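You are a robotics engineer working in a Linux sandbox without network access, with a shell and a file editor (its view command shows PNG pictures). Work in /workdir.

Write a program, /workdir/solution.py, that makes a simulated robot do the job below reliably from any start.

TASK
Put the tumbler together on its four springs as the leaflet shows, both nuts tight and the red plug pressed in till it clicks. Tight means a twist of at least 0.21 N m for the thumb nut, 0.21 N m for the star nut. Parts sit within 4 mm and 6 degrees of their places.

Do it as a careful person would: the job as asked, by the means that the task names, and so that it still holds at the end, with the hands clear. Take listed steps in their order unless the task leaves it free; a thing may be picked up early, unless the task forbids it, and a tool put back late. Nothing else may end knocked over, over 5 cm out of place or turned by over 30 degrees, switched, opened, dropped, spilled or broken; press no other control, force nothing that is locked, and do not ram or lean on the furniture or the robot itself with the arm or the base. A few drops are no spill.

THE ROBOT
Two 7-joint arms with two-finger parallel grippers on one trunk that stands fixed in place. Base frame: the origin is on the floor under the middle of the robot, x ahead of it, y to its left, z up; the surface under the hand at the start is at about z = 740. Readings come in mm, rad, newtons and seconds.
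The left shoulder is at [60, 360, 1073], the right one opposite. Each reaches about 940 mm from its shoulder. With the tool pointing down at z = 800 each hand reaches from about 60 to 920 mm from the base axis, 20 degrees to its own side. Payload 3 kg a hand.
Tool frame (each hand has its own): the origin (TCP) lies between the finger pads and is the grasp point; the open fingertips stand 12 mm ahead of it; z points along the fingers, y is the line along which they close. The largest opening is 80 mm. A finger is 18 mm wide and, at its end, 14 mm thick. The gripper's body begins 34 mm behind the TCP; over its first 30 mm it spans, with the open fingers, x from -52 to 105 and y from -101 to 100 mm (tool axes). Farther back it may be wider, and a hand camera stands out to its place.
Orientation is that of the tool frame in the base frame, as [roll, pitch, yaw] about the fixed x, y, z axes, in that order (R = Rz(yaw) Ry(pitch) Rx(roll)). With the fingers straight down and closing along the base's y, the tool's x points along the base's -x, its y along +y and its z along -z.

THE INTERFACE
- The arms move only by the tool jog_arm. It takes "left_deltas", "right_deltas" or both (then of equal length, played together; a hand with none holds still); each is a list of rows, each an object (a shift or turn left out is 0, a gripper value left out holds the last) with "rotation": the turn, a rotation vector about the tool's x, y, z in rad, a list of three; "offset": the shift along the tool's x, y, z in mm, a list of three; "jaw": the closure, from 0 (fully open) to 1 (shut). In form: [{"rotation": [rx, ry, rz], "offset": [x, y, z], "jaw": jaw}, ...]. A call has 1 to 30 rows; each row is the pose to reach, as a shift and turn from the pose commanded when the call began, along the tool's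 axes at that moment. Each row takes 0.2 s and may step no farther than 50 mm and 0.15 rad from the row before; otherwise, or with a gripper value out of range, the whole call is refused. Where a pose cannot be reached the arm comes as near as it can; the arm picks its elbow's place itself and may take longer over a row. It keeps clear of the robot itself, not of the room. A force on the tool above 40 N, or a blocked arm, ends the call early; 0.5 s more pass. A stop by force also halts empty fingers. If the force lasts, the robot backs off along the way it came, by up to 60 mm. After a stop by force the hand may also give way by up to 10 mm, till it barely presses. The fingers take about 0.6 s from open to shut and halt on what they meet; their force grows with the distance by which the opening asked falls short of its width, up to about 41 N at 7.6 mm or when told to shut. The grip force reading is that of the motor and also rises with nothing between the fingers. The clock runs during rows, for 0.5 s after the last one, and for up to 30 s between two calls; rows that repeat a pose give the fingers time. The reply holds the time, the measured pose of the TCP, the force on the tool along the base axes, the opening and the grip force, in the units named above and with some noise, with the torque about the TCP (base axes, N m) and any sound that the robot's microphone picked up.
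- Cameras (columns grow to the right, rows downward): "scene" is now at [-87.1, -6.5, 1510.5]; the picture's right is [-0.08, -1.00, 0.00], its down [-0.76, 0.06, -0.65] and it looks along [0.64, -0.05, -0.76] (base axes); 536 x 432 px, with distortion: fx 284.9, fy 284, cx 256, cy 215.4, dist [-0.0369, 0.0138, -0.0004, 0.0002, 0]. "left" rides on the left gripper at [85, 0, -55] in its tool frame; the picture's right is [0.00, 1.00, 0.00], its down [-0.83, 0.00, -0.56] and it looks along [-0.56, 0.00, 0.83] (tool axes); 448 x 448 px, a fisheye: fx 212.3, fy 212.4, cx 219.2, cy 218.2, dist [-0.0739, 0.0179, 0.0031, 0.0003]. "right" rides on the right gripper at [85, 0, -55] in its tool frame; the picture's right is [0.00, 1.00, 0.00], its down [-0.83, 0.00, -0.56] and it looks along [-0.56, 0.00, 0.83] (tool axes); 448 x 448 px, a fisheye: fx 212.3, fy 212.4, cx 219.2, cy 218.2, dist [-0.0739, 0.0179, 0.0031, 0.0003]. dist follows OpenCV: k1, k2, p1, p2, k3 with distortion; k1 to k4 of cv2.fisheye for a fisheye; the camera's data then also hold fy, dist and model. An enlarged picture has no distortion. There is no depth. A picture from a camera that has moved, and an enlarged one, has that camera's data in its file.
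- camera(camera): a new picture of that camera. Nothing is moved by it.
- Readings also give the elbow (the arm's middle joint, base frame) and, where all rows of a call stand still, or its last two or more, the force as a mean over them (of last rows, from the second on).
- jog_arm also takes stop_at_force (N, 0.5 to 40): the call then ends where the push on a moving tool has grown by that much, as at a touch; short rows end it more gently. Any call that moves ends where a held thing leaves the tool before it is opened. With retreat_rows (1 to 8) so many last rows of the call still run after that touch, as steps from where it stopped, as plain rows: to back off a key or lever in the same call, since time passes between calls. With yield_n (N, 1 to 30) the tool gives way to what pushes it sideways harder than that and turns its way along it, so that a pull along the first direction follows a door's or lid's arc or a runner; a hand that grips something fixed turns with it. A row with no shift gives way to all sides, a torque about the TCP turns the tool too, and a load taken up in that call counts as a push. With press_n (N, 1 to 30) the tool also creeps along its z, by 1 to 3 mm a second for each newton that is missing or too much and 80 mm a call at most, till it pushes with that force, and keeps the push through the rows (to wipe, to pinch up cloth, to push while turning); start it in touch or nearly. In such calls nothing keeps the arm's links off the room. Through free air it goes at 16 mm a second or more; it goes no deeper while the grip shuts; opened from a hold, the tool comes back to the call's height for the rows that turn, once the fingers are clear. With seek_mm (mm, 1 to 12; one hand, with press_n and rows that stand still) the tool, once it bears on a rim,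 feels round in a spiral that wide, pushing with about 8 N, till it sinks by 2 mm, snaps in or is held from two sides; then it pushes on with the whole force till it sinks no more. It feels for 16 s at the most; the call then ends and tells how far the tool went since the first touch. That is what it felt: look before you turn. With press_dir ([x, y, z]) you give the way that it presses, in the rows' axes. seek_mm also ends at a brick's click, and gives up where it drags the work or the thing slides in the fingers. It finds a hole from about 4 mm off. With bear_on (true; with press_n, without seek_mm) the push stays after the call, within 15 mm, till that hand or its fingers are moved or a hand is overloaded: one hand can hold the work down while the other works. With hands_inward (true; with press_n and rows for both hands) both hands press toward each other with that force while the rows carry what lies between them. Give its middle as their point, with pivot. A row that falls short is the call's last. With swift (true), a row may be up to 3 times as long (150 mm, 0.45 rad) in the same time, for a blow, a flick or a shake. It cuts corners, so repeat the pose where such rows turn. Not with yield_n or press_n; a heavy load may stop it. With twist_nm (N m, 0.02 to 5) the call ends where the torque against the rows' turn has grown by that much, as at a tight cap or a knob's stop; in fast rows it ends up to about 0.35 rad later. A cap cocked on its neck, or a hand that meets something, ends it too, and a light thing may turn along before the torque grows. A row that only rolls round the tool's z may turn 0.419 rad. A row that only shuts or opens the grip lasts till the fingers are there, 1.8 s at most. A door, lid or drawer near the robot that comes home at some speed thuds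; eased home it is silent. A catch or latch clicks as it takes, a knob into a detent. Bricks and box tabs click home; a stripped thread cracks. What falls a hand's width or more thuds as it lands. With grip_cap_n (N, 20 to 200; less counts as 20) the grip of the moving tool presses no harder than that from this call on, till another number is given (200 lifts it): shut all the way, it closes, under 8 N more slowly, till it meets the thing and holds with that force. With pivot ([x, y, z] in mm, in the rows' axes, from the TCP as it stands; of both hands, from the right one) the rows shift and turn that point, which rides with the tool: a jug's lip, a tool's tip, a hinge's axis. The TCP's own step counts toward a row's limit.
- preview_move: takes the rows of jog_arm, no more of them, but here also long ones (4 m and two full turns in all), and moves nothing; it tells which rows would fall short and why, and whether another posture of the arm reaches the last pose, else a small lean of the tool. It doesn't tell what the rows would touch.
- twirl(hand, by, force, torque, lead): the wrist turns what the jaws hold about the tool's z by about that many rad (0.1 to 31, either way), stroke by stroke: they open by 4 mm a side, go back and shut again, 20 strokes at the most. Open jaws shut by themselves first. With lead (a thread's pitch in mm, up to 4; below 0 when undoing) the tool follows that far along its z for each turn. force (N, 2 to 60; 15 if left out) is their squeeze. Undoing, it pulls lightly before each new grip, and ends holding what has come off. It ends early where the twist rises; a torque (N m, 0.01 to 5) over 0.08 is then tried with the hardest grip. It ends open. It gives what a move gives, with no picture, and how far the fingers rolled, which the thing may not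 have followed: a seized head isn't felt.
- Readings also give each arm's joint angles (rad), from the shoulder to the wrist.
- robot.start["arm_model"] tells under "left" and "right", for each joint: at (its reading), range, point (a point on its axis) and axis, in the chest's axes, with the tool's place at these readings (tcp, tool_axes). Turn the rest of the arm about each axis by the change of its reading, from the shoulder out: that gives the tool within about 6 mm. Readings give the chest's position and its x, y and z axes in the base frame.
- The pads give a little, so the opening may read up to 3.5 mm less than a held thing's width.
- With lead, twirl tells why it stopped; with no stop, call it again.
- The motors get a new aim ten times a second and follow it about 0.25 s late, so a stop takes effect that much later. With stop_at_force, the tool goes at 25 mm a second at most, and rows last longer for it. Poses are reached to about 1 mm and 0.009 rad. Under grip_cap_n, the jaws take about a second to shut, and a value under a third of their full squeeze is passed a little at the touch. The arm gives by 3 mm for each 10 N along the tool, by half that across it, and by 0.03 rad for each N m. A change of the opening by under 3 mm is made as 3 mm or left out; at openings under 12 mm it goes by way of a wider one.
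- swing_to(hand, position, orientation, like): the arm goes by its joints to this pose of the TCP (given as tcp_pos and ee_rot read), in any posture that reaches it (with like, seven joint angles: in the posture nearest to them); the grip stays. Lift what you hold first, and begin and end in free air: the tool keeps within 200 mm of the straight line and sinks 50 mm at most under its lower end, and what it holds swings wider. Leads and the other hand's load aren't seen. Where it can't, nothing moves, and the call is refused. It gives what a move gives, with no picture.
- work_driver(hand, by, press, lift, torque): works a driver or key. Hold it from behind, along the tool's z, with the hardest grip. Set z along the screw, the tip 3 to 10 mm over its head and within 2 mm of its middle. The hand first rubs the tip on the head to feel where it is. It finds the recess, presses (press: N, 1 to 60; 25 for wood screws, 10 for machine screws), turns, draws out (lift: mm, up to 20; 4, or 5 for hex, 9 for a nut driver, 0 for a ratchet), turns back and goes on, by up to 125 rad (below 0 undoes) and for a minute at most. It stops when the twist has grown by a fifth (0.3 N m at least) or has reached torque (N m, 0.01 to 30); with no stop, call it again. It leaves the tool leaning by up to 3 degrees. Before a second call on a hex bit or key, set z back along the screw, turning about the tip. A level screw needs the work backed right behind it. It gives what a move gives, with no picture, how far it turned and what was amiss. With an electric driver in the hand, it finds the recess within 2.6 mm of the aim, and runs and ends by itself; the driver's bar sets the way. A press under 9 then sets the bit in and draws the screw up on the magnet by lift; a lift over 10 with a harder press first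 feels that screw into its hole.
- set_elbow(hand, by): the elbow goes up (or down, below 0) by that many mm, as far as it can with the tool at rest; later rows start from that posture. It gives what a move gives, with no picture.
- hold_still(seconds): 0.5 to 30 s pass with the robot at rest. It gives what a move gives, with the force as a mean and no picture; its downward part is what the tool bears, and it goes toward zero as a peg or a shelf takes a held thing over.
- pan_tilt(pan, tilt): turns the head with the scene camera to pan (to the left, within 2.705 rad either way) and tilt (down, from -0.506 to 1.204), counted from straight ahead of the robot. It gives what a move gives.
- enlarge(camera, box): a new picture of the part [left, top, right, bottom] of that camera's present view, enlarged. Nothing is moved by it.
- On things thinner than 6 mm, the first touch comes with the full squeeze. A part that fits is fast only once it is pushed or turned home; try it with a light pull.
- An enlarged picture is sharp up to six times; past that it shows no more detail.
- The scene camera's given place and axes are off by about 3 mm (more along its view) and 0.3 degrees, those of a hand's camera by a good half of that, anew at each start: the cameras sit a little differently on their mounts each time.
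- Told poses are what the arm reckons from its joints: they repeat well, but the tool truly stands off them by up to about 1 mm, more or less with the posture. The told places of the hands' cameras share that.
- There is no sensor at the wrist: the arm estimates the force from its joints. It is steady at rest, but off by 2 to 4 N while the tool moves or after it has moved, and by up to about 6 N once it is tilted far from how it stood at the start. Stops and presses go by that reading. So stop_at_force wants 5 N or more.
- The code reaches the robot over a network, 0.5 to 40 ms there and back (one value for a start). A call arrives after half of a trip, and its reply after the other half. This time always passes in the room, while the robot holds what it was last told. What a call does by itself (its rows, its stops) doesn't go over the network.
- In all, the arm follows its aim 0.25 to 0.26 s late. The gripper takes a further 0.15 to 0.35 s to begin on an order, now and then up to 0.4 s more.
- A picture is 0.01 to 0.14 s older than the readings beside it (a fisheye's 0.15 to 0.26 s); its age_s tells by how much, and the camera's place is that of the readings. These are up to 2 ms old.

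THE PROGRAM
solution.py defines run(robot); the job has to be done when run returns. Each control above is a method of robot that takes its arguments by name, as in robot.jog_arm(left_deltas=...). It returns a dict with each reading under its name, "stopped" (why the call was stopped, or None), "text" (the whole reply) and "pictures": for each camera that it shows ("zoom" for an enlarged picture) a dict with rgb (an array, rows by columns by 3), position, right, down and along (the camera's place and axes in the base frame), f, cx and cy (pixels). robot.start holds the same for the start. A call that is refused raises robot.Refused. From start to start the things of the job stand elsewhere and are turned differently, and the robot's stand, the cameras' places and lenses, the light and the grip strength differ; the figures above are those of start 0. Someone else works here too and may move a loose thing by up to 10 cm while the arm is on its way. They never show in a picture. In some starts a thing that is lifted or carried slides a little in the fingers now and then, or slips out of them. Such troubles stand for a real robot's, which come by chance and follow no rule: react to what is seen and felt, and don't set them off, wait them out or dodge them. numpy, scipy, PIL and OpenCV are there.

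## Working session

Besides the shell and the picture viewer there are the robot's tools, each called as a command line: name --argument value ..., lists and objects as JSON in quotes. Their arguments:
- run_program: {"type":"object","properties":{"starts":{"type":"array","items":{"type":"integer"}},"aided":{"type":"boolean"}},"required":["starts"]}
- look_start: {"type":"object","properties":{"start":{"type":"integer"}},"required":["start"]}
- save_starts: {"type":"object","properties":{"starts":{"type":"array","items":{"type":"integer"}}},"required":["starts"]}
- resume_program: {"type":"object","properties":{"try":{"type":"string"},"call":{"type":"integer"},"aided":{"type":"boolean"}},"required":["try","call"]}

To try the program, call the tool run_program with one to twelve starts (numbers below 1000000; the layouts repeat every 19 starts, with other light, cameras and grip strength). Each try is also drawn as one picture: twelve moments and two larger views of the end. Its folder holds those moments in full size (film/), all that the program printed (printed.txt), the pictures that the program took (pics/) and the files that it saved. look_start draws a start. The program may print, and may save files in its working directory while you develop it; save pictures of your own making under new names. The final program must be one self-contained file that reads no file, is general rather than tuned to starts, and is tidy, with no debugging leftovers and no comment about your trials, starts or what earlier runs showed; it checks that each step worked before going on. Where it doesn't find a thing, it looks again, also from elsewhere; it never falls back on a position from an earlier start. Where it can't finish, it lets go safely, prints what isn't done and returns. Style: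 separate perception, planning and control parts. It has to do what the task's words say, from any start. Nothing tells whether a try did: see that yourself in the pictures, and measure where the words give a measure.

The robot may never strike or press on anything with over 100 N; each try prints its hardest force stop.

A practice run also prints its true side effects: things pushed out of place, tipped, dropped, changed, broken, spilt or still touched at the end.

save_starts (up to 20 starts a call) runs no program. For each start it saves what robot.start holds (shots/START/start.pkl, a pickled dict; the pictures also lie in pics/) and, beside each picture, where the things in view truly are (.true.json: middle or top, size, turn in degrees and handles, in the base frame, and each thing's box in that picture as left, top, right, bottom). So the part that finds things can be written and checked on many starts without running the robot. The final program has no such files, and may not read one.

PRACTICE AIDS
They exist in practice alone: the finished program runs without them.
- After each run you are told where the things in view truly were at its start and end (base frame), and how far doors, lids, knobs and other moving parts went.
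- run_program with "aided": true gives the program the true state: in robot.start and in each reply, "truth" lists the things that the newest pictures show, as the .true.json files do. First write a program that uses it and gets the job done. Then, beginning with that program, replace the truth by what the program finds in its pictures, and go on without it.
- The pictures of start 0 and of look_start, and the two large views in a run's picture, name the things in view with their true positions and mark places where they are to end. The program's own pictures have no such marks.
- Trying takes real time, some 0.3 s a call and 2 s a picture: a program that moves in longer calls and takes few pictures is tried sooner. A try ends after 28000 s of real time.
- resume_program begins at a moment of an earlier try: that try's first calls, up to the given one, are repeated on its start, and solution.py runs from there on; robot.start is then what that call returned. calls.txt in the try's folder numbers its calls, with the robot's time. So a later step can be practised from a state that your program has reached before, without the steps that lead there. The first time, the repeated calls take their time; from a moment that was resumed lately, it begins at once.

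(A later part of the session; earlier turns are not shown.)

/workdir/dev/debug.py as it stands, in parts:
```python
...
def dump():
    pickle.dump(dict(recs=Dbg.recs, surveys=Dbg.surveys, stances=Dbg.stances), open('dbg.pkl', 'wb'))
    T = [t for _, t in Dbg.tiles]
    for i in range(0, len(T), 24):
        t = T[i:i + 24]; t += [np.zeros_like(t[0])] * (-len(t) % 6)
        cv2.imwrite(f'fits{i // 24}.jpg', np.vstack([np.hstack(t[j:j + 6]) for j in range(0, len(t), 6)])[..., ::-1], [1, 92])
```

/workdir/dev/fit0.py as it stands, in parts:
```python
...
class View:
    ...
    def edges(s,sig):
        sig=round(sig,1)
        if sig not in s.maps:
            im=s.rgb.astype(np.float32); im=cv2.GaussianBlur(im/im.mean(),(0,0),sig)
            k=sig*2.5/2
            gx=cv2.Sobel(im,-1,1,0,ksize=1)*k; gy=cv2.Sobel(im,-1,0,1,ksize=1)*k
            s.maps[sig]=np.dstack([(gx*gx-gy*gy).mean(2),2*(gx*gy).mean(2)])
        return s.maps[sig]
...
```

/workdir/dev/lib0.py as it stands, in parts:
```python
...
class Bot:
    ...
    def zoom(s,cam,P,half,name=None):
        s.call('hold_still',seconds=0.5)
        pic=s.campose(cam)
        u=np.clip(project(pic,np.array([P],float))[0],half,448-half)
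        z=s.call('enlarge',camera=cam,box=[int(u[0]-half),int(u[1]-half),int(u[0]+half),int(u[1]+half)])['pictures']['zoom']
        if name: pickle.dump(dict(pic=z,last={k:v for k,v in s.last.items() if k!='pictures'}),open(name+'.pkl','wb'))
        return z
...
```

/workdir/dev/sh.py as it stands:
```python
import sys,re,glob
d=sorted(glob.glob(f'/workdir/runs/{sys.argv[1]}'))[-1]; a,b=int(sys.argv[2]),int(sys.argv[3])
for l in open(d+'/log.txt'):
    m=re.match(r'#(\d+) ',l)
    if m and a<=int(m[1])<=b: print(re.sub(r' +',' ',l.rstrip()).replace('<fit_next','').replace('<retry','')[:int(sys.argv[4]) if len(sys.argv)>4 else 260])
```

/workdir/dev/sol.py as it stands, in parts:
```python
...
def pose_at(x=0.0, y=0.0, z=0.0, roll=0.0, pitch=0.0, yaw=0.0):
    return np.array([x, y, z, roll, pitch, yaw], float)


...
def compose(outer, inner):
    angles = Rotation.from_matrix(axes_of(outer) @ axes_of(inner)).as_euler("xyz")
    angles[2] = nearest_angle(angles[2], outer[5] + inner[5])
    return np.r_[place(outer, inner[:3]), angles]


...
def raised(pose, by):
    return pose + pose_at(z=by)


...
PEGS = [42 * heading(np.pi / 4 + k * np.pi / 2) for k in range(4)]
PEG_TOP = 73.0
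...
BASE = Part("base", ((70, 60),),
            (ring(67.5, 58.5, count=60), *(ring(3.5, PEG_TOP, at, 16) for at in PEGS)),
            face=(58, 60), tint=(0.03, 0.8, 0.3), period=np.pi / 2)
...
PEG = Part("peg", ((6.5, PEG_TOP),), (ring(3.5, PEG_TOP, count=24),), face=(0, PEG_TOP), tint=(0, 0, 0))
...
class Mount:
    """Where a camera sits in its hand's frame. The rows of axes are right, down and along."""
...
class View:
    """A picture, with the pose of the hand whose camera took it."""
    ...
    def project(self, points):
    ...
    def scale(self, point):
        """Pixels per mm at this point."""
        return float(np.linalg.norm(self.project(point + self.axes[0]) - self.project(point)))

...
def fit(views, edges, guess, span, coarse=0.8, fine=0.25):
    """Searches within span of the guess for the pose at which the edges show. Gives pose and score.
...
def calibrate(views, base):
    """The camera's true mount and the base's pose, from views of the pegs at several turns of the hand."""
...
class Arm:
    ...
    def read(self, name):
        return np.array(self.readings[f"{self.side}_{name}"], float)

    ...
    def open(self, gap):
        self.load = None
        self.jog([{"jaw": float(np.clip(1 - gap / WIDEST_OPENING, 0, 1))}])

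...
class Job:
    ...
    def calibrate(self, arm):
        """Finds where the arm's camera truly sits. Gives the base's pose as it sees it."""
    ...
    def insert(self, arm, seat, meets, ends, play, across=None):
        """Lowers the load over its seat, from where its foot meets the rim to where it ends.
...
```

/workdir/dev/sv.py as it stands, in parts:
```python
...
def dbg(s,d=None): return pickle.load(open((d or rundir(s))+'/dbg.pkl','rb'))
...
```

```bash
cd /workdir; python dev/sh.py 032_start40 63 95 230; ls runs/032_start40/pics | head -40; cat dev/mont.py; grep -h "mount" runs/0{24,29,31,32}_*/log.txt | awk '{print $2,$3,$4,$5,$6}' | tr -d '[]' | python -c "
import sys,numpy as np
A=np.array([[float(x) for x in l.split()[1:4]] for l in sys.stdin]); d=A-[-85,0,55]; print(len(A)); print(np.sort(np.abs(d).max(1)).round(1)); print(np.median(np.abs(d),0))"
```

```text
#63 mount [-83.15 -0.42 53.35] base [735.26 65.35 741.1 0. 0. 0.2 ] table 741.1
#63 >> calibrate right real 187
#64 . open<calibrate<measure_base r t=120 [560.3, -560.3, 1099.9] [-3.14 -0. -1.94] q [-0.59 -0.05 0.21 -1.59] F [0.6, 0.0, 1.3] Tz -0.1 gap 80.0
#65 . park<send<calibrate l t=122 [734.9, 65.8, 1101.1] [-3.14 -0. -1.93] q [ 0.58 0.67 -0.28 1.55] F [0.8, 2.1, -3.0] Tz 0.18 gap 79.6
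#66 . park<send<calibrate l t=125 [560.3, 560.0, 1100.9] [-3.14 0. -1.94] q [ 0.22 -0.06 -0.59 0.84] F [1.2, 1.5, -2.3] Tz -0.06 gap 79.6
#67 . send<calibrate<measure_base r t=130 [705.2, 46.0, 1099.9] [3.14 0. 2.08] q [0.39 0.86 0.39 1.72] F [0.3, 0.1, 1.1] Tz -0.21 gap 80.0
#68 . send<calibrate<measure_base r t=131 [715.6, 50.5, 945.2] [3.14 0. 2.08] q [0.35 0.92 0.36 1.75] F [-0.5, 0.6, 0.9] Tz -0.22 gap 80.0
#71 . send<calibrate<measure_base r t=136 [714.9, 51.1, 944.9] [ 3.14 0. -2.6 ] q [0.23 0.97 0.59 0.21] F [0.6, 1.0, 0.7] Tz -0.11 gap 80.0
#74 . send<calibrate<measure_base r t=140 [715.3, 50.6, 944.6] [-3.14 0. -0.99] q [ 0.14 1.04 0.79 -1.34] F [1.0, -0.1, 1.4] Tz 0.03 gap 80.0
#75 . send<calibrate<measure_base r t=141 [715.2, 51.3, 945.6] [-3.14 0. -0.99] q [ 0.14 1.04 0.79 -1.33] F [0.9, -0.3, 0.9] Tz 0.01 gap 80.0
#78 . send<calibrate<measure_base r t=146 [714.7, 51.7, 946.0] [3.14 0. 0.62] q [ 0.09 1.11 0.96 -2.91] F [1.9, -1.0, 1.0] Tz -0.03 gap 80.0
#81 . straighten<send<calibrate r t=149 [708.1, 47.5, 1091.4] [3.14 0. 0.62] q [ 0.22 1.03 0.99 -3. ] F [-0.4, 0.9, 1.3] Tz -0.31 gap 80.0
#82 . swing<straighten<send r t=151 [708.3, 47.3, 1090.8] [-3.14 0. 0.62] q [ 0.5 0.87 0.15 -3.17] F [1.0, 1.5, 0.7] Tz -0.13 gap 80.0
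#83 . send<calibrate<measure_base r t=152 [708.4, 47.1, 1091.1] [3.14 0. 0.62] q [ 0.5 0.87 0.15 -3.17] F [1.0, 1.4, 0.7] Tz -0.12 gap 80.0
#84 . send<calibrate<measure_base r t=154 [719.4, 53.7, 857.5] [3.14 0. 0.62] q [ 0.46 1.02 0.17 -3.14] F [1.4, -1.2, 1.9] Tz -0.05 gap 80.0
#87 . send<calibrate<measure_base r t=158 [719.1, 54.0, 856.3] [-3.14 0. -0.99] q [ 0.61 1.02 -0.09 -1.62] F [0.3, 0.1, 0.3] Tz -0.04 gap 80.0
#90 . send<calibrate<measure_base r t=163 [718.7, 54.1, 856.6] [-3.14 0. -2.6 ] q [ 0.76 1.04 -0.34 -0.12] F [0.5, -0.5, 0.7] Tz -0.14 gap 80.0
#93 . send<calibrate<measure_base r t=167 [718.7, 53.9, 856.7] [3.14 0. 2.07] q [ 0.88 1.1 -0.57 1.42] F [0.8, 0.3, 1.6] Tz -0.02 gap 80.0
#95 mount [-85.64 -13.74 58.77] base [733.81 63.18 741.1 0. 0. 0.2 ] table 741.1
#95 >> survey real 263
000_left.json
000_left.png
000_right.json
000_right.png
000_scene.json
000_scene.png
010_left.json
010_left.png
015_left.json
015_left.png
023_right.json
023_right.png
028_right.json
028_right.png
036_zoom.json
036_zoom.png
053_zoom.json
053_zoom.png
057_zoom.json
057_zoom.png
060_zoom.json
060_zoom.png
064_zoom.json
064_zoom.png
067_zoom.json
067_zoom.png
071_zoom.json
071_zoom.png
074_zoom.json
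074_zoom.png
078_zoom.json
078_zoom.png
087_zoom.json
087_zoom.png
090_zoom.json
090_zoom.png
095_zoom.json
095_zoom.png
098_zoom.json
098_zoom.png
import sys
from PIL import Image, ImageDraw
def mont(files,out,cols=3,scale=1.0,labels=None):
    ims=[Image.open(f).convert('RGB') if isinstance(f,str) else Image.fromarray(f) for f in files]
    ims=[i.resize((int(i.size[0]*scale),int(i.size[1]*scale)),Image.LANCZOS) for i in ims]
    W=max(i.size[0] for i in ims);H=max(i.size[1] for i in ims)
    o=Image.new('RGB',(cols*W,((len(ims)+cols-1)//cols)*H))
    d=ImageDraw.Draw(o)
    for k,i in enumerate(ims):
        o.paste(i,((k%cols)*W,(k//cols)*H))
        t=labels[k] if labels else (files[k].split('/')[-1] if isinstance(files[k],str) else str(k))
        d.text(((k%cols)*W+2,(k//cols)*H+2),t,fill=(0,255,0))
    o.save(out)
if __name__=='__main__':
    mont(sys.argv[3:],'/workdir/pics/m.png',int(sys.argv[1]),float(sys.argv[2]))
76
[ 0.4  0.6  0.7  0.8  0.8  1.   1.   1.   1.   1.   1.1  1.1  1.2  1.2
  1.2  1.2  1.3  1.3  1.4  1.4  1.4  1.4  1.5  1.6  1.7  1.7  1.7  1.8
  1.8  1.8  1.8  1.9  1.9  1.9  1.9  1.9  1.9  1.9  2.   2.   2.   2.
  2.1  2.1  2.2  2.2  2.2  2.2  2.3  2.3  2.3  2.4  2.4  2.5  2.5  2.6
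  2.7  2.8  2.8  2.8  2.9  3.1  3.1  3.1  3.2  3.2  3.4  3.5  3.5  3.6
  3.8  4.   4.1  4.1  4.4 13.7]
[1.045 0.87  1.43 ]
```

```bash
cd /workdir; ls runs/032_start40/pics/*zoom.png | head -20; python dev/mont.py 4 0.62 $(ls runs/032_start40/pics/*zoom.png | sed -n 10,17p); cat dev/sv.py; cat runs/032_start40/pics/087_zoom.json
```

```text
runs/032_start40/pics/036_zoom.png
runs/032_start40/pics/053_zoom.png
runs/032_start40/pics/057_zoom.png
runs/032_start40/pics/060_zoom.png
runs/032_start40/pics/064_zoom.png
runs/032_start40/pics/067_zoom.png
runs/032_start40/pics/071_zoom.png
runs/032_start40/pics/074_zoom.png
runs/032_start40/pics/078_zoom.png
runs/032_start40/pics/087_zoom.png
runs/032_start40/pics/090_zoom.png
runs/032_start40/pics/095_zoom.png
runs/032_start40/pics/098_zoom.png
runs/032_start40/pics/105_zoom.png
runs/032_start40/pics/109_zoom.png
runs/032_start40/pics/112_zoom.png
runs/032_start40/pics/116_zoom.png
runs/032_start40/pics/152_zoom.png
runs/032_start40/pics/157_zoom.png
runs/032_start40/pics/162_zoom.png
# offline access to surveys saved by the debug layer
import sys,glob,pickle,json,time
sys.path.insert(0,'/workdir/dev')
from sol import *
import sol
np.set_printoptions(precision=2, suppress=True, linewidth=220)
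NAMES = {'tumbler base': 'base', 'coil spring': 'spring', 'shaker plate': 'plate', 'tumbler bowl': 'bowl', 'tumbler lid': 'lid', 'filler plug': 'plug'}
def rundir(s): return sorted(glob.glob(f'/workdir/runs/*_start{s}'))[-1]
def dbg(s,d=None): return pickle.load(open((d or rundir(s))+'/dbg.pkl','rb'))
def views(S): return [View(p,h,Mount(o,a)) for p,h,o,a in S['views']]
def truth(s):
    import ld
    return [(NAMES.get(t['name'],t['name']),np.array(t['centre']),t.get('yaw')) for t in ld.truth(s%19)]
def check(s,found):
    T=truth(s); out=[]; worst=0
    used=set()
    for n,p in found:
        c=[(apart(p,c),i) for i,(m,c,_) in enumerate(T) if m==n]
        d,i=min(c)
        if d>10: out.append(f'FALSE {n} {p[:2].round()}')
        else: used.add(i); worst=max(worst,d)
    out+=[f'MISS {n} {c[:2]}' for i,(n,c,_) in enumerate(T) if i not in used]
    return round(worst,1),out
STARTS=[19,20]+list(range(22,38))
{"position": [673.5, 124.4, 999.8], "right": [0.8741, 0.4856, 0.0028], "down": [0.3993, -0.7221, 0.565], "along": [0.2765, -0.4927, -0.8252], "f": 629.4, "cx": 134.2, "cy": 364.9, "age_s": 0.187}
```

View /workdir/pics/m.png

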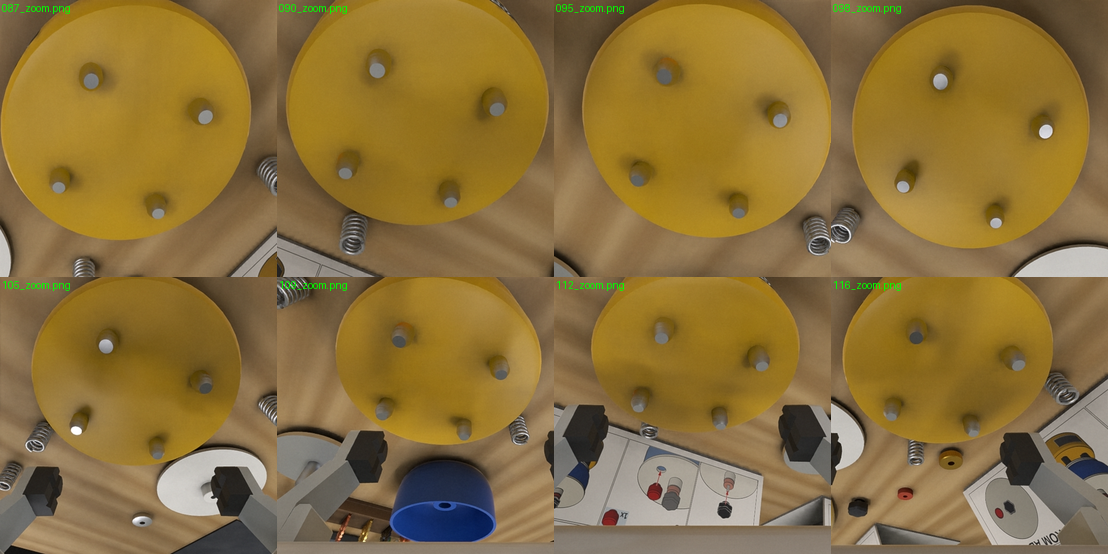

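```bash
cd /workdir; cat > /tmp/c1.py <<'E'
import sys; sys.path.insert(0,'/workdir/dev')
from sv import *
from PIL import Image
M0=None
def load(run,which):
    fs=sorted(glob.glob(f'/workdir/runs/{run}/pics/*zoom.png'))[1:17]
    fs=fs[:8] if which==0 else fs[8:]
    D=dbg(0,f'/workdir/runs/{run}'); S=D['surveys'][0]; o,a=S['views'][0][2:]
    out=[]
    for f in fs:
        j=json.load(open(f[:-3]+'json')); j['rgb']=np.array(Image.open(f).convert('RGB'))
        A=np.array([j[k] for k in('right','down','along')]); R=(np.linalg.inv(a)@A).T
        R=Rotation.from_matrix(R); hand=np.r_[np.array(j['position'])-R.apply(o),R.as_euler('xyz')]
        out.append(View(j,hand,Mount(o,a)))
    return out,D
if __name__=='__main__':
    V,D=load('032_start40',1); base=np.array([733.81,63.18,741.1,0,0,0.2047])
    for view in V:
        near,s1 = fit([view], BASE.edges[1:], base, pose_at(8, 8, yaw=0.06))
        n2,s2 = fit([view], BASE.edges[1:], near, pose_at(2, 2, 4, yaw=0.01))
        print(view.hand, near-base, round(s1,2), n2-base, round(s2,2), [round(fit([view], PEG.edges, compose(n2, pose_at(*at)), pose_at(0.8, 0.8), 0.5)[1],2) for at in PEGS])
    m,b=calibrate(V,base); print(m.origin,b)
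E
python /tmp/c1.py
```

```text
[714.62  50.09 944.79   0.    -0.    -1.06] [0.36 0.32 0.   0.   0.   0.01] 0.56 [ 1.74 -0.78 -3.81  0.    0.    0.01] 0.75 [0.78, 0.73, 0.74, 0.74]
[713.91  49.74 944.3    0.    -0.     0.54] [-2.05  0.93  0.    0.    0.    0.01] 0.53 [-0.09  2.1  -3.98  0.    0.    0.01] 0.72 [0.7, 0.7, 0.75, 0.72]
[715.17  50.64 944.97  -0.    -0.     2.15] [-2.03 -1.74  0.    0.    0.    0.  ] 0.45 [-2.53  0.14 -4.22  0.    0.    0.01] 0.64 [0.58, 0.65, 0.76, 0.58]
[714.39  51.14 945.56   0.    -0.    -2.52] [-0.08 -2.27  0.    0.    0.    0.01] 0.61 [-1.08 -3.14 -4.27  0.    0.    0.01] 0.85 [0.84, 0.83, 0.84, 0.89]
[718.72  53.01 856.24  -0.    -0.    -2.52] [ 1.86 -1.18  0.    0.    0.    0.01] 0.41 [-1.23 -2.29 -3.62  0.    0.    0.01] 0.72 [0.84, 0.9, 0.58, 0.58]
[718.95  52.91 855.82  -0.    -0.     2.15] [-1.4  -2.38  0.    0.    0.    0.01] 0.3 [-3.11  0.84 -3.49  0.    0.    0.01] 0.56 [0.5, 0.54, 0.63, 0.62]
[718.31  52.41 856.02   0.    -0.     0.55] [-3.39 -0.48  0.    0.    0.    0.01] 0.29 [-0.57  2.58 -3.49  0.    0.    0.01] 0.59 [0.52, 0.66, 0.62, 0.6]
[717.95  52.7  856.13   0.    -0.    -1.07] [-1.89  3.67  0.    0.    0.   -0.01] 0.3 [ 0.01  0.85 -2.72  0.    0.    0.01] 0.54 [0.69, 0.62, 0.61, 0.62]
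[-86.59  -4.94  59.03] [732.59  63.83 741.1    0.     0.     0.26]
```

```bash
cd /workdir; cat > /tmp/c2.py <<'E'
import sys; sys.path.insert(0,'/tmp')
from c1 import *
V,D=load('032_start40',1); base=np.array([733.81,63.18,741.1,0,0,0.2047])
ls=optimize.least_squares
def spy(f,x0,**k):
    r=ls(f,x0,**k); print(k,r.status,r.nfev,r.cost,r.x*[1,1,1,1e3,1e3,1e3,1,1,1e3]); print(r.fun[:64].reshape(8,8)*.2)
    for kk in (dict(),dict(loss='soft_l1',x_scale=[1,1,1,.004,.004,.004,1,1,.02])):
        r2=ls(f,x0,**kk); print(kk,r2.status,r2.nfev,r2.cost,r2.x*[1,1,1,1e3,1e3,1e3,1,1,1e3]); print(r2.fun[:64].reshape(8,8)*.2)
    return r
sol.optimize.least_squares=spy
m,b=calibrate(V,base); print(m.origin,b)
E
python /tmp/c2.py
```

```text
{'loss': 'soft_l1', 'x_scale': 'jac'} 2 13 83.93750331866372 [-1.9  -5.33  3.66 -0.61 -1.99 43.64 -1.22  0.65 51.7 ]
[[ 0.01 -0.07 -0.04 -0.1  -0.07 -0.11 -0.04 -0.07]
 [ 0.05 -0.   -0.    0.08  0.04  0.13  0.02  0.14]
 [ 0.32  0.8   0.41  0.67  0.3   0.64  0.2   0.8 ]
 [-0.8  -0.54 -0.76 -0.17 -0.45 -0.36 -0.54 -0.47]
 [-0.07  0.11 -0.15 -0.07  0.08  0.08 -0.07 -0.04]
 [ 0.01 -0.47  0.2  -0.31  0.26 -0.41  0.23 -0.58]
 [-0.74 -0.1  -0.63  0.07 -0.6  -0.1  -0.63 -0.09]
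 [ 0.1   1.48  0.52  1.34  0.26  0.95  0.26  1.19]]
{} 2 6 206.70659352267393 [-1.82 -3.2   3.82 -0.51 -1.17 18.25 -0.96  0.29 26.37]
[[ 0.01 -0.31 -0.03 -0.34 -0.06 -0.31 -0.02 -0.27]
 [ 0.29 -0.07  0.23 -0.02  0.29  0.03  0.26  0.07]
 [ 0.42  0.86  0.48  0.72  0.35  0.7   0.3   0.88]
 [-0.9  -0.6  -0.85 -0.24 -0.55 -0.43 -0.68 -0.55]
 [ 0.02 -0.08 -0.06 -0.23  0.16 -0.09 -0.02 -0.24]
 [ 0.12 -0.63  0.3  -0.47  0.36 -0.62  0.36 -0.79]
 [-0.63 -0.26 -0.53 -0.16 -0.49 -0.33 -0.54 -0.25]
 [ 0.13  1.24  0.58  1.1   0.32  0.77  0.33  1.  ]]
{'loss': 'soft_l1', 'x_scale': [1, 1, 1, 0.004, 0.004, 0.004, 1, 1, 0.02]} 2 14 83.93750331788245 [-1.9  -5.33  3.66 -0.61 -1.99 43.64 -1.22  0.65 51.7 ]
[[ 0.01 -0.07 -0.04 -0.1  -0.07 -0.11 -0.04 -0.07]
 [ 0.05 -0.   -0.    0.08  0.04  0.13  0.02  0.14]
 [ 0.32  0.8   0.41  0.67  0.3   0.64  0.2   0.8 ]
 [-0.8  -0.54 -0.76 -0.17 -0.45 -0.36 -0.54 -0.47]
 [-0.07  0.11 -0.15 -0.07  0.08  0.08 -0.07 -0.04]
 [ 0.01 -0.47  0.2  -0.31  0.26 -0.41  0.23 -0.58]
 [-0.74 -0.1  -0.63  0.07 -0.6  -0.1  -0.63 -0.09]
 [ 0.1   1.48  0.52  1.34  0.26  0.95  0.26  1.19]]
[-86.59  -4.94  59.03] [732.59  63.83 741.1    0.     0.     0.26]
```

```bash
cd /workdir; cat dev/ed.py; cat > /tmp/c3.py <<'E'
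import sys; sys.path.insert(0,'/tmp')
from c1 import *
import re,os
out={}
for run in sorted(os.listdir('/workdir/runs')):
    if run[:3] not in('029','032'): continue
    log=open(f'/workdir/runs/{run}/log.txt').read()
    sides=re.findall(r'>> calibrate (\w+)',log); b=re.search(r'BASE \[([^\]]*)\] (\S+)',log)
    base=np.array([float(x) for x in b[1].split()]); base[5]=np.radians(float(b[2]))
    if len(sides)!=2: continue
    for w in (0,1):
        V,D=load(run,w); S=[]
        for view in V:
            near = fit([view], BASE.edges[1:], base, pose_at(8, 8, yaw=0.06))[0]
            near = fit([view], BASE.edges[1:], near, pose_at(2, 2, 4, yaw=0.01))[0]
            s=[]
            for at in PEGS:
                peg, score = fit([view], PEG.edges, compose(near, pose_at(*at)), pose_at(0.8, 0.8), 0.5)
                if score > 0.3: s.append((at, view.project(raised(peg, PEG_TOP)[:3]), view.scale(peg[:3])))
            pic=dict(view.picture); pic['rgb']=None
            S.append((pic,view.hand,s))
        out[run,sides[w]]=dict(S=S,base=base,mount=(V[0].mount.origin,V[0].mount.axes))
pickle.dump(out,open('/tmp/cal.pkl','wb')); print(len(out))
E
time python /tmp/c3.py
```

```text
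def sub(f,a,b,n=1):
    f='/workdir/'+f; s=open(f).read(); assert s.count(a)>=1,(f,a); open(f,'w').write(s.replace(a,b) if n==0 else s.replace(a,b,n))
def between(f,a,b,new):
    f='/workdir/'+f; s=open(f).read(); i=s.index(a); j=s.index(b,i); open(f,'w').write(s[:i]+new+s[j:])
48
real	0m43.160s
user	0m41.651s
sys	0m1.036s
```

```bash
cd /workdir; grep -v "^#[0-9]*   \." runs/032_start46/log.txt | cut -c1-230 | sed -n '8,100p' | grep -v "TINT\|FIT BASE ref"
```

```text
#63 >> calibrate right real 175
#93 mount [-84.8    0.58  54.91] base [589.98  23.78 740.9    0.     0.    -0.  ] table 740.9
#93 >> survey real 254
#125 base [589.98  23.78 740.9    0.     0.    -0.  ] sprin(761,12) sprin(393,-13) sprin(460,-12) sprin(600,-210) plate(725,199) bowl(566,217) clamp(707,-22) thumb(743,-155) lid(482,-185) rubbe(457,82) star (767,100) plug(374,33)
#125 BASE [589.98  23.78 740.9    0.     0.    -1.57] -90.20501711553062 [([590.0, 25.0, 776.0], -90.0)]
#125 >> fit_next real 396
#131 FIT SPRING inspect<fetch<fit_next [395.54 -10.9  740.9    0.     0.     0.  ] d [2.89 2.04 0.   0.   0.   0.  ] s=0.63 err [0.54 0.1  1.15] yaw 0/-139 tilt 0
#131 >> pick left ('spring', array([395.54, -10.9 , 740.9 ,   0.  ,   0.  ,   0.  ])) real 470
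#137 FIT SPRING inspect<pick<fetch [395.43 -11.79 740.9    0.     0.     0.  ] d [-0.11 -0.88  0.    0.    0.    0.  ] s=0.66 err [ 0.43 -0.79  1.15] yaw 0/-139 tilt 0
#142 FIT SPRING pick<fetch<fit_next [394.05 -10.41 740.9    0.     0.     0.  ] d [-1.38  1.38  0.    0.    0.    0.  ] s=0.56 err [-0.95  0.59  1.15] yaw 0/-139 tilt 0
#152 FIT PEG aim_at<fit_spring<fit_next [619.7   -5.59 740.9    0.     0.    -1.57] d [0.12 0.43 0.   0.   0.   0.  ] s=0.76 
#152 >> insert left    real 518
#163 FIT SPRING confirm<fit_next<retry [619.6   -4.04 800.9    0.     0.    -1.57] d [-0.1   1.55  0.    0.    0.    0.  ] s=0.57 err [-0.4   0.96  1.15] yaw -90/-138 tilt 0
#163 STATE base:[590.0, 25.0, 776.0]/-90/0 spring:[620.0, -5.0, 815.0]/-138/0
#163 >> fit_next real 538
#169 FIT SPRING inspect<fetch<fit_next [ 600.95 -209.32  740.9     0.      0.      0.  ] d [0.46 0.44 0.   0.   0.   0.  ] s=0.65 err [0.95 0.68 1.15] yaw 0/87 tilt 0
#169 >> pick right ('spring', array([ 600.95, -209.32,  740.9 ,    0.  ,    0.  ,    0.  ])) real 587
#174 FIT SPRING pick<fetch<fit_next [ 600.16 -209.98  740.9     0.      0.      0.  ] d [-0.79 -0.67  0.    0.    0.    0.  ] s=0.56 err [0.16 0.02 1.15] yaw 0/87 tilt 0
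#181 SLIP send<look_down_on<aim_at [601.3, -209.7, 877.0]
#181 MISHAP fit_next the spring slipped out of the fingers
#181 >> survey  real 608
#212 base [589.98  23.78 740.9    0.     0.    -1.57] sprin(460,-11) sprin(619,-155) sprin(761,11) plate(725,198) bowl(566,218) clamp(706,-22) thumb(742,-155) lid(481,-185) rubbe(457,82) star (766,98) plug(374,34)
#212 >> fit_next real 731
#224 STANCE spring 0 [459.6  -12.14 740.9    0.     0.     0.  ] s=0.58 true 0 [460.0, -11.0, 755.0]
#224 FIT SPRING inspect<fetch<fit_next [460.33 -11.74 740.9    0.     0.     0.  ] d [0.73 0.4  0.   0.   0.   0.  ] s=0.68 err [ 0.33 -0.74  1.15] yaw 0/38 tilt 0
#224 >> pick left ('spring', array([460.33, -11.74, 740.9 ,   0.  ,   0.  ,   0.  ])) real 783
#229 FIT SPRING pick<fetch<fit_next [460.83 -11.2  740.9    0.     0.     0.  ] d [0.5  0.54 0.   0.   0.   0.  ] s=0.57 err [ 0.83 -0.2   1.15] yaw 0/38 tilt 0
#239 FIT PEG aim_at<fit_spring<fit_next [619.82  53.5  740.9    0.     0.    -1.57] d [0.04 0.12 0.   0.   0.   0.  ] s=0.82 
#239 >> insert left    real 823
#250 FIT SPRING confirm<fit_next<retry [620.17  53.67 800.9    0.     0.    -1.57] d [0.35 0.17 0.   0.   0.   0.  ] s=0.59 err [ 0.17 -0.33  1.15] yaw -90/38 tilt 0
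#250 STATE base:[590.0, 25.0, 776.0]/-90/0 spring:[620.0, -5.0, 815.0]/-138/0 spring:[620.0, 54.0, 815.0]/38/0
#250 >> fit_next real 846
#264 STANCE spring 0 [ 619.12 -155.85  740.9     0.      0.      0.  ] s=0.59 true 180 [619.0, -156.0, 755.0]
#264 FIT SPRING inspect<fetch<fit_next [ 619.73 -155.85  740.9     0.      0.      0.  ] d [0.61 0.   0.   0.   0.   0.  ] s=0.63 err [0.73 0.15 1.15] yaw 0/-133 tilt 180
#264 >> pick right ('spring', array([ 619.73, -155.85,  740.9 ,    0.  ,    0.  ,    0.  ])) real 898
#269 FIT SPRING pick<fetch<fit_next [ 619.23 -156.14  740.9     0.      0.      0.  ] d [-0.5  -0.29  0.    0.    0.    0.  ] s=0.58 err [ 0.23 -0.14  1.15] yaw 0/-133 tilt 180
#284 FIT PEG aim_at<fit_spring<fit_next [560.47  54.7  740.9    0.     0.    -1.57] d [0.08 1.12 0.   0.   0.   0.  ] s=0.79 
#284 >> insert right    real 948
#297 FIT SPRING confirm<fit_next<retry [560.49  54.66 800.9    0.     0.    -1.57] d [ 0.02 -0.04  0.    0.    0.    0.  ] s=0.62 err [-0.51 -0.34  1.15] yaw -90/-133 tilt 180
#297 STATE base:[590.0, 25.0, 776.0]/-90/0 spring:[561.0, 55.0, 815.0]/-133/180 spring:[620.0, -5.0, 815.0]/-138/0 spring:[620.0, 54.0, 815.0]/38/0
#297 >> fit_next real 984
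#312 STANCE spring 0 [761.32  10.69 740.9    0.     0.     0.  ] s=0.55 true 0 [761.0, 11.0, 755.0]
#312 FIT SPRING inspect<fetch<fit_next [761.24  10.17 740.9    0.     0.     0.  ] d [-0.08 -0.52  0.    0.    0.    0.  ] s=0.75 err [ 0.24 -0.83  1.15] yaw 0/-133 tilt 0
#312 >> pick left ('spring', array([761.24,  10.17, 740.9 ,   0.  ,   0.  ,   0.  ])) real 1034
#318 FIT SPRING pick<fetch<fit_next [760.12  10.71 740.9    0.     0.     0.  ] d [-1.13  0.54  0.    0.    0.    0.  ] s=0.53 err [-0.88 -0.29  1.15] yaw 0/-133 tilt 0
#333 FIT PEG aim_at<fit_spring<fit_next [560.13  -5.52 740.9    0.     0.    -1.57] d [-0.04  0.29  0.    0.    0.    0.  ] s=0.74 
#333 >> insert left    real 1076
#342 FIT SPRING confirm<fit_next<retry [558.58  -5.56 800.9    0.     0.    -1.57] d [-1.55 -0.04  0.    0.    0.    0.  ] s=0.56 err [-1.42 -0.56  1.15] yaw -90/-126 tilt 0
#342 STATE base:[590.0, 25.0, 776.0]/-90/0 spring:[561.0, 55.0, 815.0]/-133/180 spring:[620.0, -5.0, 815.0]/-138/0 spring:[560.0, -5.0, 815.0]/-126/0 spring:[620.0, 54.0, 815.0]/38/0
#342 >> fit_next real 1097
#346 FIT PLATE inspect<fetch<fit_next [725.38 198.72 740.9    0.     0.     0.  ] d [0.23 0.29 0.   0.   0.   0.  ] s=0.73 err [ 0.38 -1.28  0.9 ] yaw 0/-90 tilt 0
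#346 FIT PLATE inspect<fetch<fit_next [725.38 198.72 740.9    0.     0.     0.  ] d [0. 0. 0. 0. 0. 0.] s=0.73 err [ 0.38 -1.28  0.9 ] yaw 0/-90 tilt 0
#346 >> pick left ('plate', array([725.38, 198.72, 740.9 ,   0.  ,   0.  ,   0.  ])) real 1113
#351 FIT PLATE pick<fetch<fit_next [725.22 198.97 740.9    0.     0.     0.  ] d [-0.17  0.25  0.    0.    0.    0.  ] s=0.80 err [ 0.22 -1.03  0.9 ] yaw 0/-90 tilt 0
#368 FIT PLATE_UNDERSIDE find_plate_pegs<fit_plate<fit_next [539.78  61.72 980.92  -0.     0.    -0.17] d [ 0.08  1.2  -0.48  0.    0.    0.  ] s=0.69 
#368 FIT PLATE_UNDERSIDE find_plate_pegs<fit_plate<fit_next [539.78  61.72 980.92  -0.     0.    -0.2 ] d [ 0.    0.    0.    0.    0.   -0.03] s=0.32 
#371 FIT PLATE_UNDERSIDE find_plate_pegs<fit_plate<fit_next [539.62  61.33 980.77  -0.     0.     0.17] d [-0.04  1.45  0.17  0.    0.    0.  ] s=0.68 
#371 FIT PLATE_UNDERSIDE find_plate_pegs<fit_plate<fit_next [539.62  61.33 980.77  -0.     0.     0.15] d [ 0.    0.    0.    0.    0.   -0.02] s=0.32 
#374 FIT PLATE_UNDERSIDE find_plate_pegs<fit_plate<fit_next [539.96  61.52 980.6   -0.     0.     0.52] d [-0.17  1.2   0.    0.    0.    0.  ] s=0.69 
#374 FIT PLATE_UNDERSIDE find_plate_pegs<fit_plate<fit_next [539.96  61.52 980.6   -0.     0.     0.49] d [ 0.    0.    0.    0.    0.   -0.03] s=0.32 
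#382 FIT BASE fit_plate<fit_next<retry [590.17  25.54 740.9    0.     0.    -1.57] d [0.19 1.76 0.   0.   0.   0.  ] s=0.43 err [ 0.17  0.54 -5.1 ] yaw -90/-90 tilt 0
#382 >> insert left    real 1192
#393 FIT PLATE confirm<fit_next<retry [590.15  23.82 821.4    0.     0.    -1.57] d [0.17 0.04 0.   0.   0.   0.  ] s=0.76 err [ 0.15 -1.18  0.4 ] yaw -90/-92 tilt 0
#393 FIT PLATE confirm<fit_next<retry [590.08  23.91 821.4    0.     0.    -1.57] d [-0.07  0.08  0.    0.    0.    0.  ] s=0.75 err [ 0.08 -1.09  0.4 ] yaw -90/-92 tilt 0
#393 STATE base:[590.0, 25.0, 776.0]/-90/0 spring:[561.0, 55.0, 815.0]/-133/180 spring:[620.0, -5.0, 815.0]/-138/0 spring:[560.0, -5.0, 815.0]/-126/0 spring:[620.0, 54.0, 815.0]/38/0 plate:[590.0, 25.0, 877.0]/-92/0
#393 >> fit_next real 1214
#397 FIT BOWL inspect<fetch<fit_next [566.29 217.22 740.9    0.     0.     0.  ] d [ 0.4  -0.52  0.    0.    0.    0.  ] s=0.63 err [ 0.29 -0.78  0.9 ] yaw 0/-82 tilt 0
#397 FIT BOWL inspect<fetch<fit_next [566.25 217.22 740.9    0.     0.     0.  ] d [-0.04  0.    0.    0.    0.    0.  ] s=0.70 err [ 0.25 -0.78  0.9 ] yaw 0/-82 tilt 0
#397 >> pick left ('bowl', array([566.25, 217.22, 740.9 ,   0.  ,   0.  ,   0.  ])) real 1229
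#402 FIT BOWL pick<fetch<fit_next [566.21 217.09 740.9    0.     0.     0.  ] d [-0.04 -0.12  0.    0.    0.    0.  ] s=0.74 err [ 0.21 -0.91  0.9 ] yaw 0/-82 tilt 0
#417 FIT ROD_EDGES aim_at<over_rod<fit_on_rod [590.41  23.62 821.4    0.     0.    -1.57] d [ 0.43 -0.17  0.    0.    0.    0.  ] s=0.36 
#417 >> insert left    real 1262
#429 FIT BOWL confirm<fit_next<retry [590.81  22.36 835.9    0.     0.    -1.57] d [ 0.4  -1.26  0.    0.    0.    0.  ] s=0.71 err [-0.19 -0.64  0.9 ] yaw -90/-83 tilt 0
#429 FIT BOWL confirm<fit_next<retry [590.81  22.4  835.9    0.     0.    -1.57] d [0.   0.04 0.   0.   0.   0.  ] s=0.67 err [-0.19 -0.6   0.9 ] yaw -90/-83 tilt 0
#429 STATE base:[590.0, 25.0, 776.0]/-90/0 spring:[561.0, 55.0, 815.0]/-133/180 spring:[620.0, -5.0, 815.0]/-138/0 spring:[560.0, -5.0, 815.0]/-126/0 spring:[620.0, 54.0, 815.0]/38/0 plate:[590.0, 24.0, 877.0]/-91/0 bowl:[591.0, 2
#429 >> fit_next real 1296
#435 FIT CLAMP_WASHER inspect<fetch<fit_next [706.3 -20.7 740.9   0.    0.    0. ] d [-0.12  0.92  0.    0.    0.    0.  ] s=0.86 err [0.3 0.3 1.4] yaw 0/149 tilt 0
#435 >> shift ('clamp washer', array([706.3, -20.7, 740.9,   0. ,   0. ,   0. ])) real 1322
#435 >> pick right ('clamp washer', array([706.3, -20.7, 740.9,   0. ,   0. ,   0. ])) real 1322
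#442 FIT CLAMP_WASHER pick<shift<fetch [706.38 -20.49 740.9    0.     0.     0.  ] d [0.08 0.21 0.   0.   0.   0.  ] s=0.84 err [0.38 0.51 1.4 ] yaw 0/149 tilt 0
```

```bash
cd /workdir; grep -v "^#[0-9]*   \." runs/032_start46/log.txt | sed -n '100,190p' | grep -v "TINT\|FIT BASE ref\|FIT.*inspect\|FIT.*pick" | sed 's/base:\[590.0, 25.0, 776.0\]\/-90\/0//; s/  */ /g' | cut -c1-420 | head -60
```

```text
#450 >> put_aside right real 1347
#465 >> pick right ('clamp washer', array([ 680.36, -120.61, 740.9 , 0. , 0. , 0.02])) real 1379
#481 FIT ROD_EDGES aim_at<over_rod<fit_on_rod [590.45 24.32 821.4 0. 0. -1.57] d [0.48 0.54 0. 0. 0. 0. ] s=0.71 
#481 >> insert right real 1404
#490 FIT CLAMP_WASHER confirm<fit_next<retry [590.72 24.12 870.9 0. 0. -1.57] d [ 0.27 -0.21 0. 0. 0. 0. ] s=0.74 err [0.72 0.12 1.4 ] yaw -90/147 tilt 0
#490 STATE spring:[561.0, 55.0, 815.0]/-133/180 spring:[620.0, -5.0, 815.0]/-138/0 spring:[560.0, -5.0, 815.0]/-126/0 spring:[620.0, 54.0, 815.0]/38/0 plate:[590.0, 24.0, 877.0]/-91/0 bowl:[591.0, 23.0, 865.0]/-83/0 clamp washer:[590.0, 24.0, 874.0]/147/0
#490 >> fit_next real 1425
#494 >> pick right ('thumb nut', array([ 742.27, -155.19, 740.9 , 0. , 0. , 0. ])) real 1438
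#509 FIT ROD_EDGES aim_at<over_rod<fit_nut [589.63 23.82 821.4 0. 0. -1.57] d [-0.35 0.04 0. 0. 0. 0. ] s=0.53 
#509 >> insert right real 1470
#520 >> tighten right thumb nut real 2024
#561 FIT THUMB_NUT confirm<fit_next<retry [589.99 25.08 879.9 0. 0. -1.57] d [0.36 1.26 0. 0. 0. 0. ] s=0.66 err [-0.01 0.08 0.9 ] yaw -90/36 tilt 0
#561 STATE spring:[561.0, 55.0, 815.0]/-136/180 spring:[619.0, -5.0, 815.0]/-134/0 spring:[560.0, -5.0, 815.0]/-126/0 spring:[620.0, 54.0, 815.0]/41/0 plate:[590.0, 25.0, 877.0]/-91/0 bowl:[590.0, 24.0, 865.0]/-84/0 clamp washer:[590.0, 25.0, 874.0]/147/0 thumb nut:[590.0, 25.0, 886.0]/36/0
#561 >> fit_next real 2144
#565 >> pick right ('lid', array([ 483.26, -184.62, 740.9 , 0. , 0. , -1.68])) real 2158
#583 FIT ROD_EDGES aim_at<over_rod<fit_on_rod [590.06 24.94 821.4 0. 0. -1.57] d [0.08 1.16 0. 0. 0. 0. ] s=0.75 
#583 >> insert right real 2193
#592 FIT LID confirm<fit_next<retry [590.19 24.44 890.7 0. 0. -1.57] d [ 0.12 -0.5 0. 0. 0. 0. ] s=0.78 err [0.19 0.44 1.45] yaw -90/-91 tilt 0
#592 FIT LID confirm<fit_next<retry [590.19 24.4 890.7 0. 0. -1.57] d [ 0. -0.04 0. 0. 0. -0. ] s=0.69 err [0.19 0.4 1.45] yaw -90/-91 tilt 0
#592 STATE spring:[561.0, 55.0, 815.0]/-136/180 spring:[619.0, -5.0, 815.0]/-134/0 spring:[560.0, -5.0, 815.0]/-126/0 spring:[620.0, 54.0, 815.0]/41/0 plate:[590.0, 25.0, 877.0]/-91/0 bowl:[590.0, 24.0, 865.0]/-84/0 clamp washer:[590.0, 25.0, 874.0]/147/0 lid:[590.0, 24.0, 901.0]/-91/0 thumb nut:[590.0, 25.0, 886.0]/36/0
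#592 >> fit_next real 2220
#600 >> pick left ('rubber washer', array([458.53, 81.99, 740.9 , 0. , 0. , 0. ])) real 2247
#621 FIT ROD_EDGES aim_at<over_rod<fit_on_rod [589.98 23.87 821.4 0. 0. -1.57] d [0. 0.08 0. 0. 0. 0. ] s=0.46 
#621 >> insert left real 2287
#632 FIT RUBBER_WASHER confirm<fit_next<retry [589.73 23.67 913.4 0. 0. -1.57] d [-0.25 -0.19 0. 0. 0. 0. ] s=0.62 err [-0.27 -1.33 0.4 ] yaw -90/59 tilt 0
#632 STATE spring:[561.0, 55.0, 815.0]/-136/180 spring:[619.0, -5.0, 815.0]/-134/0 spring:[560.0, -5.0, 815.0]/-126/0 spring:[620.0, 54.0, 815.0]/41/0 plate:[590.0, 25.0, 877.0]/-91/0 bowl:[590.0, 24.0, 865.0]/-84/0 clamp washer:[590.0, 25.0, 874.0]/147/0 lid:[590.0, 24.0, 901.0]/-91/0 rubber washer:[590.0, 25.0, 917.0]/59/0 thumb nut:[590.0, 25.0, 886.0]/36/0
#632 >> fit_next real 2312
#638 >> shift ('star nut', array([765.23, 98.87, 740.9 , 0. , 0. , -0.13])) real 2327
#638 >> pick left ('star nut', array([765.23, 98.87, 740.9 , 0. , 0. , -0.13])) real 2327
#651 >> put_aside left real 2352
#661 >> pick left ('star nut', array([740.14, 160.02, 740.9 , 0. , 0. , -0.19])) real 2376
#679 FIT ROD_EDGES aim_at<over_rod<fit_nut [589.55 23.91 821.4 0. 0. -1.57] d [-0.43 0.12 0. 0. 0. 0. ] s=0.57 
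#679 >> insert left real 2409
#692 >> tighten left star nut real 2832
#752 >> tighten left star nut real 3043
#811 >> tighten left star nut real 3104
#870 >> tighten left star nut real 3168
#929 >> tighten left star nut real 3226
#988 >> tighten left star nut real 3279
#1047 >> tighten left star nut real 3334
#1106 >> tighten left star nut real 3396
#1164 >> tighten left star nut real 3452
#1223 >> tighten left star nut real 3507
#1282 >> tighten left star nut real 3549
#1341 >> tighten left star nut real 3600
#1400 >> tighten left star nut real 3654
#1459 >> tighten left star nut real 3705
#1505 FIT STAR_NUT confirm<fit_next<retry [595.23 24.18 921.9 0. 0. -2.1 ] d [ 5.68 0.27 0. 0. 0. -0.52] s=0.50 err [ 8.23 -0.82 12.4 ] yaw -120/-120 tilt 0
#1505 MISHAP fit_next the star nut does not sit in its place
#1505 >> survey real 3748
#1535 FIT LID refine_base<survey<retry [584.36 29.45 890.7 0. 0. -1.57] d [-5.62 5.66 0. 0. 0. 0. ] s=0.29 err [-2.64 3.45 12.45] yaw -90/27 tilt 0
#1535 FIT LID refine_base<survey<retry [583.61 27.88 890.7 0. 0. 0.35] d [-0.75 -1.57 0. 0. 0. 1.93] s=0.38 err [-3.39 1.88 12.45] yaw 20/27 tilt 0
#1535 base [583.61 27.88 740.9 0. 0. -1.57] plug(373,33)
#1535 >> fit_next real 3813
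#1535 MISHAP fit_next the star nut is not to be seen
#1535 >> survey real 3814
#1563 FIT LID refine_base<survey<retry [584.44 29.74 890.7 0. 0. -1.57] d [0.83 1.86 0. 0. 0. 0. ] s=0.29 err [-2.56 3.74 12.45] yaw -90/27 tilt 0
#1563 FIT LID refine_base<survey<retry [583.16 28.11 890.7 0. 0. 0.35] d [-1.27 -1.62 0. 0. 0. 1.93] s=0.38 err [-3.84 2.11 12.45] yaw 20/27 tilt 0
#1563 base [583.61 27.88 740.9 0. 0. -1.57] star (746,396) plug(373,33)
#1563 >> fit_next real 3878
```

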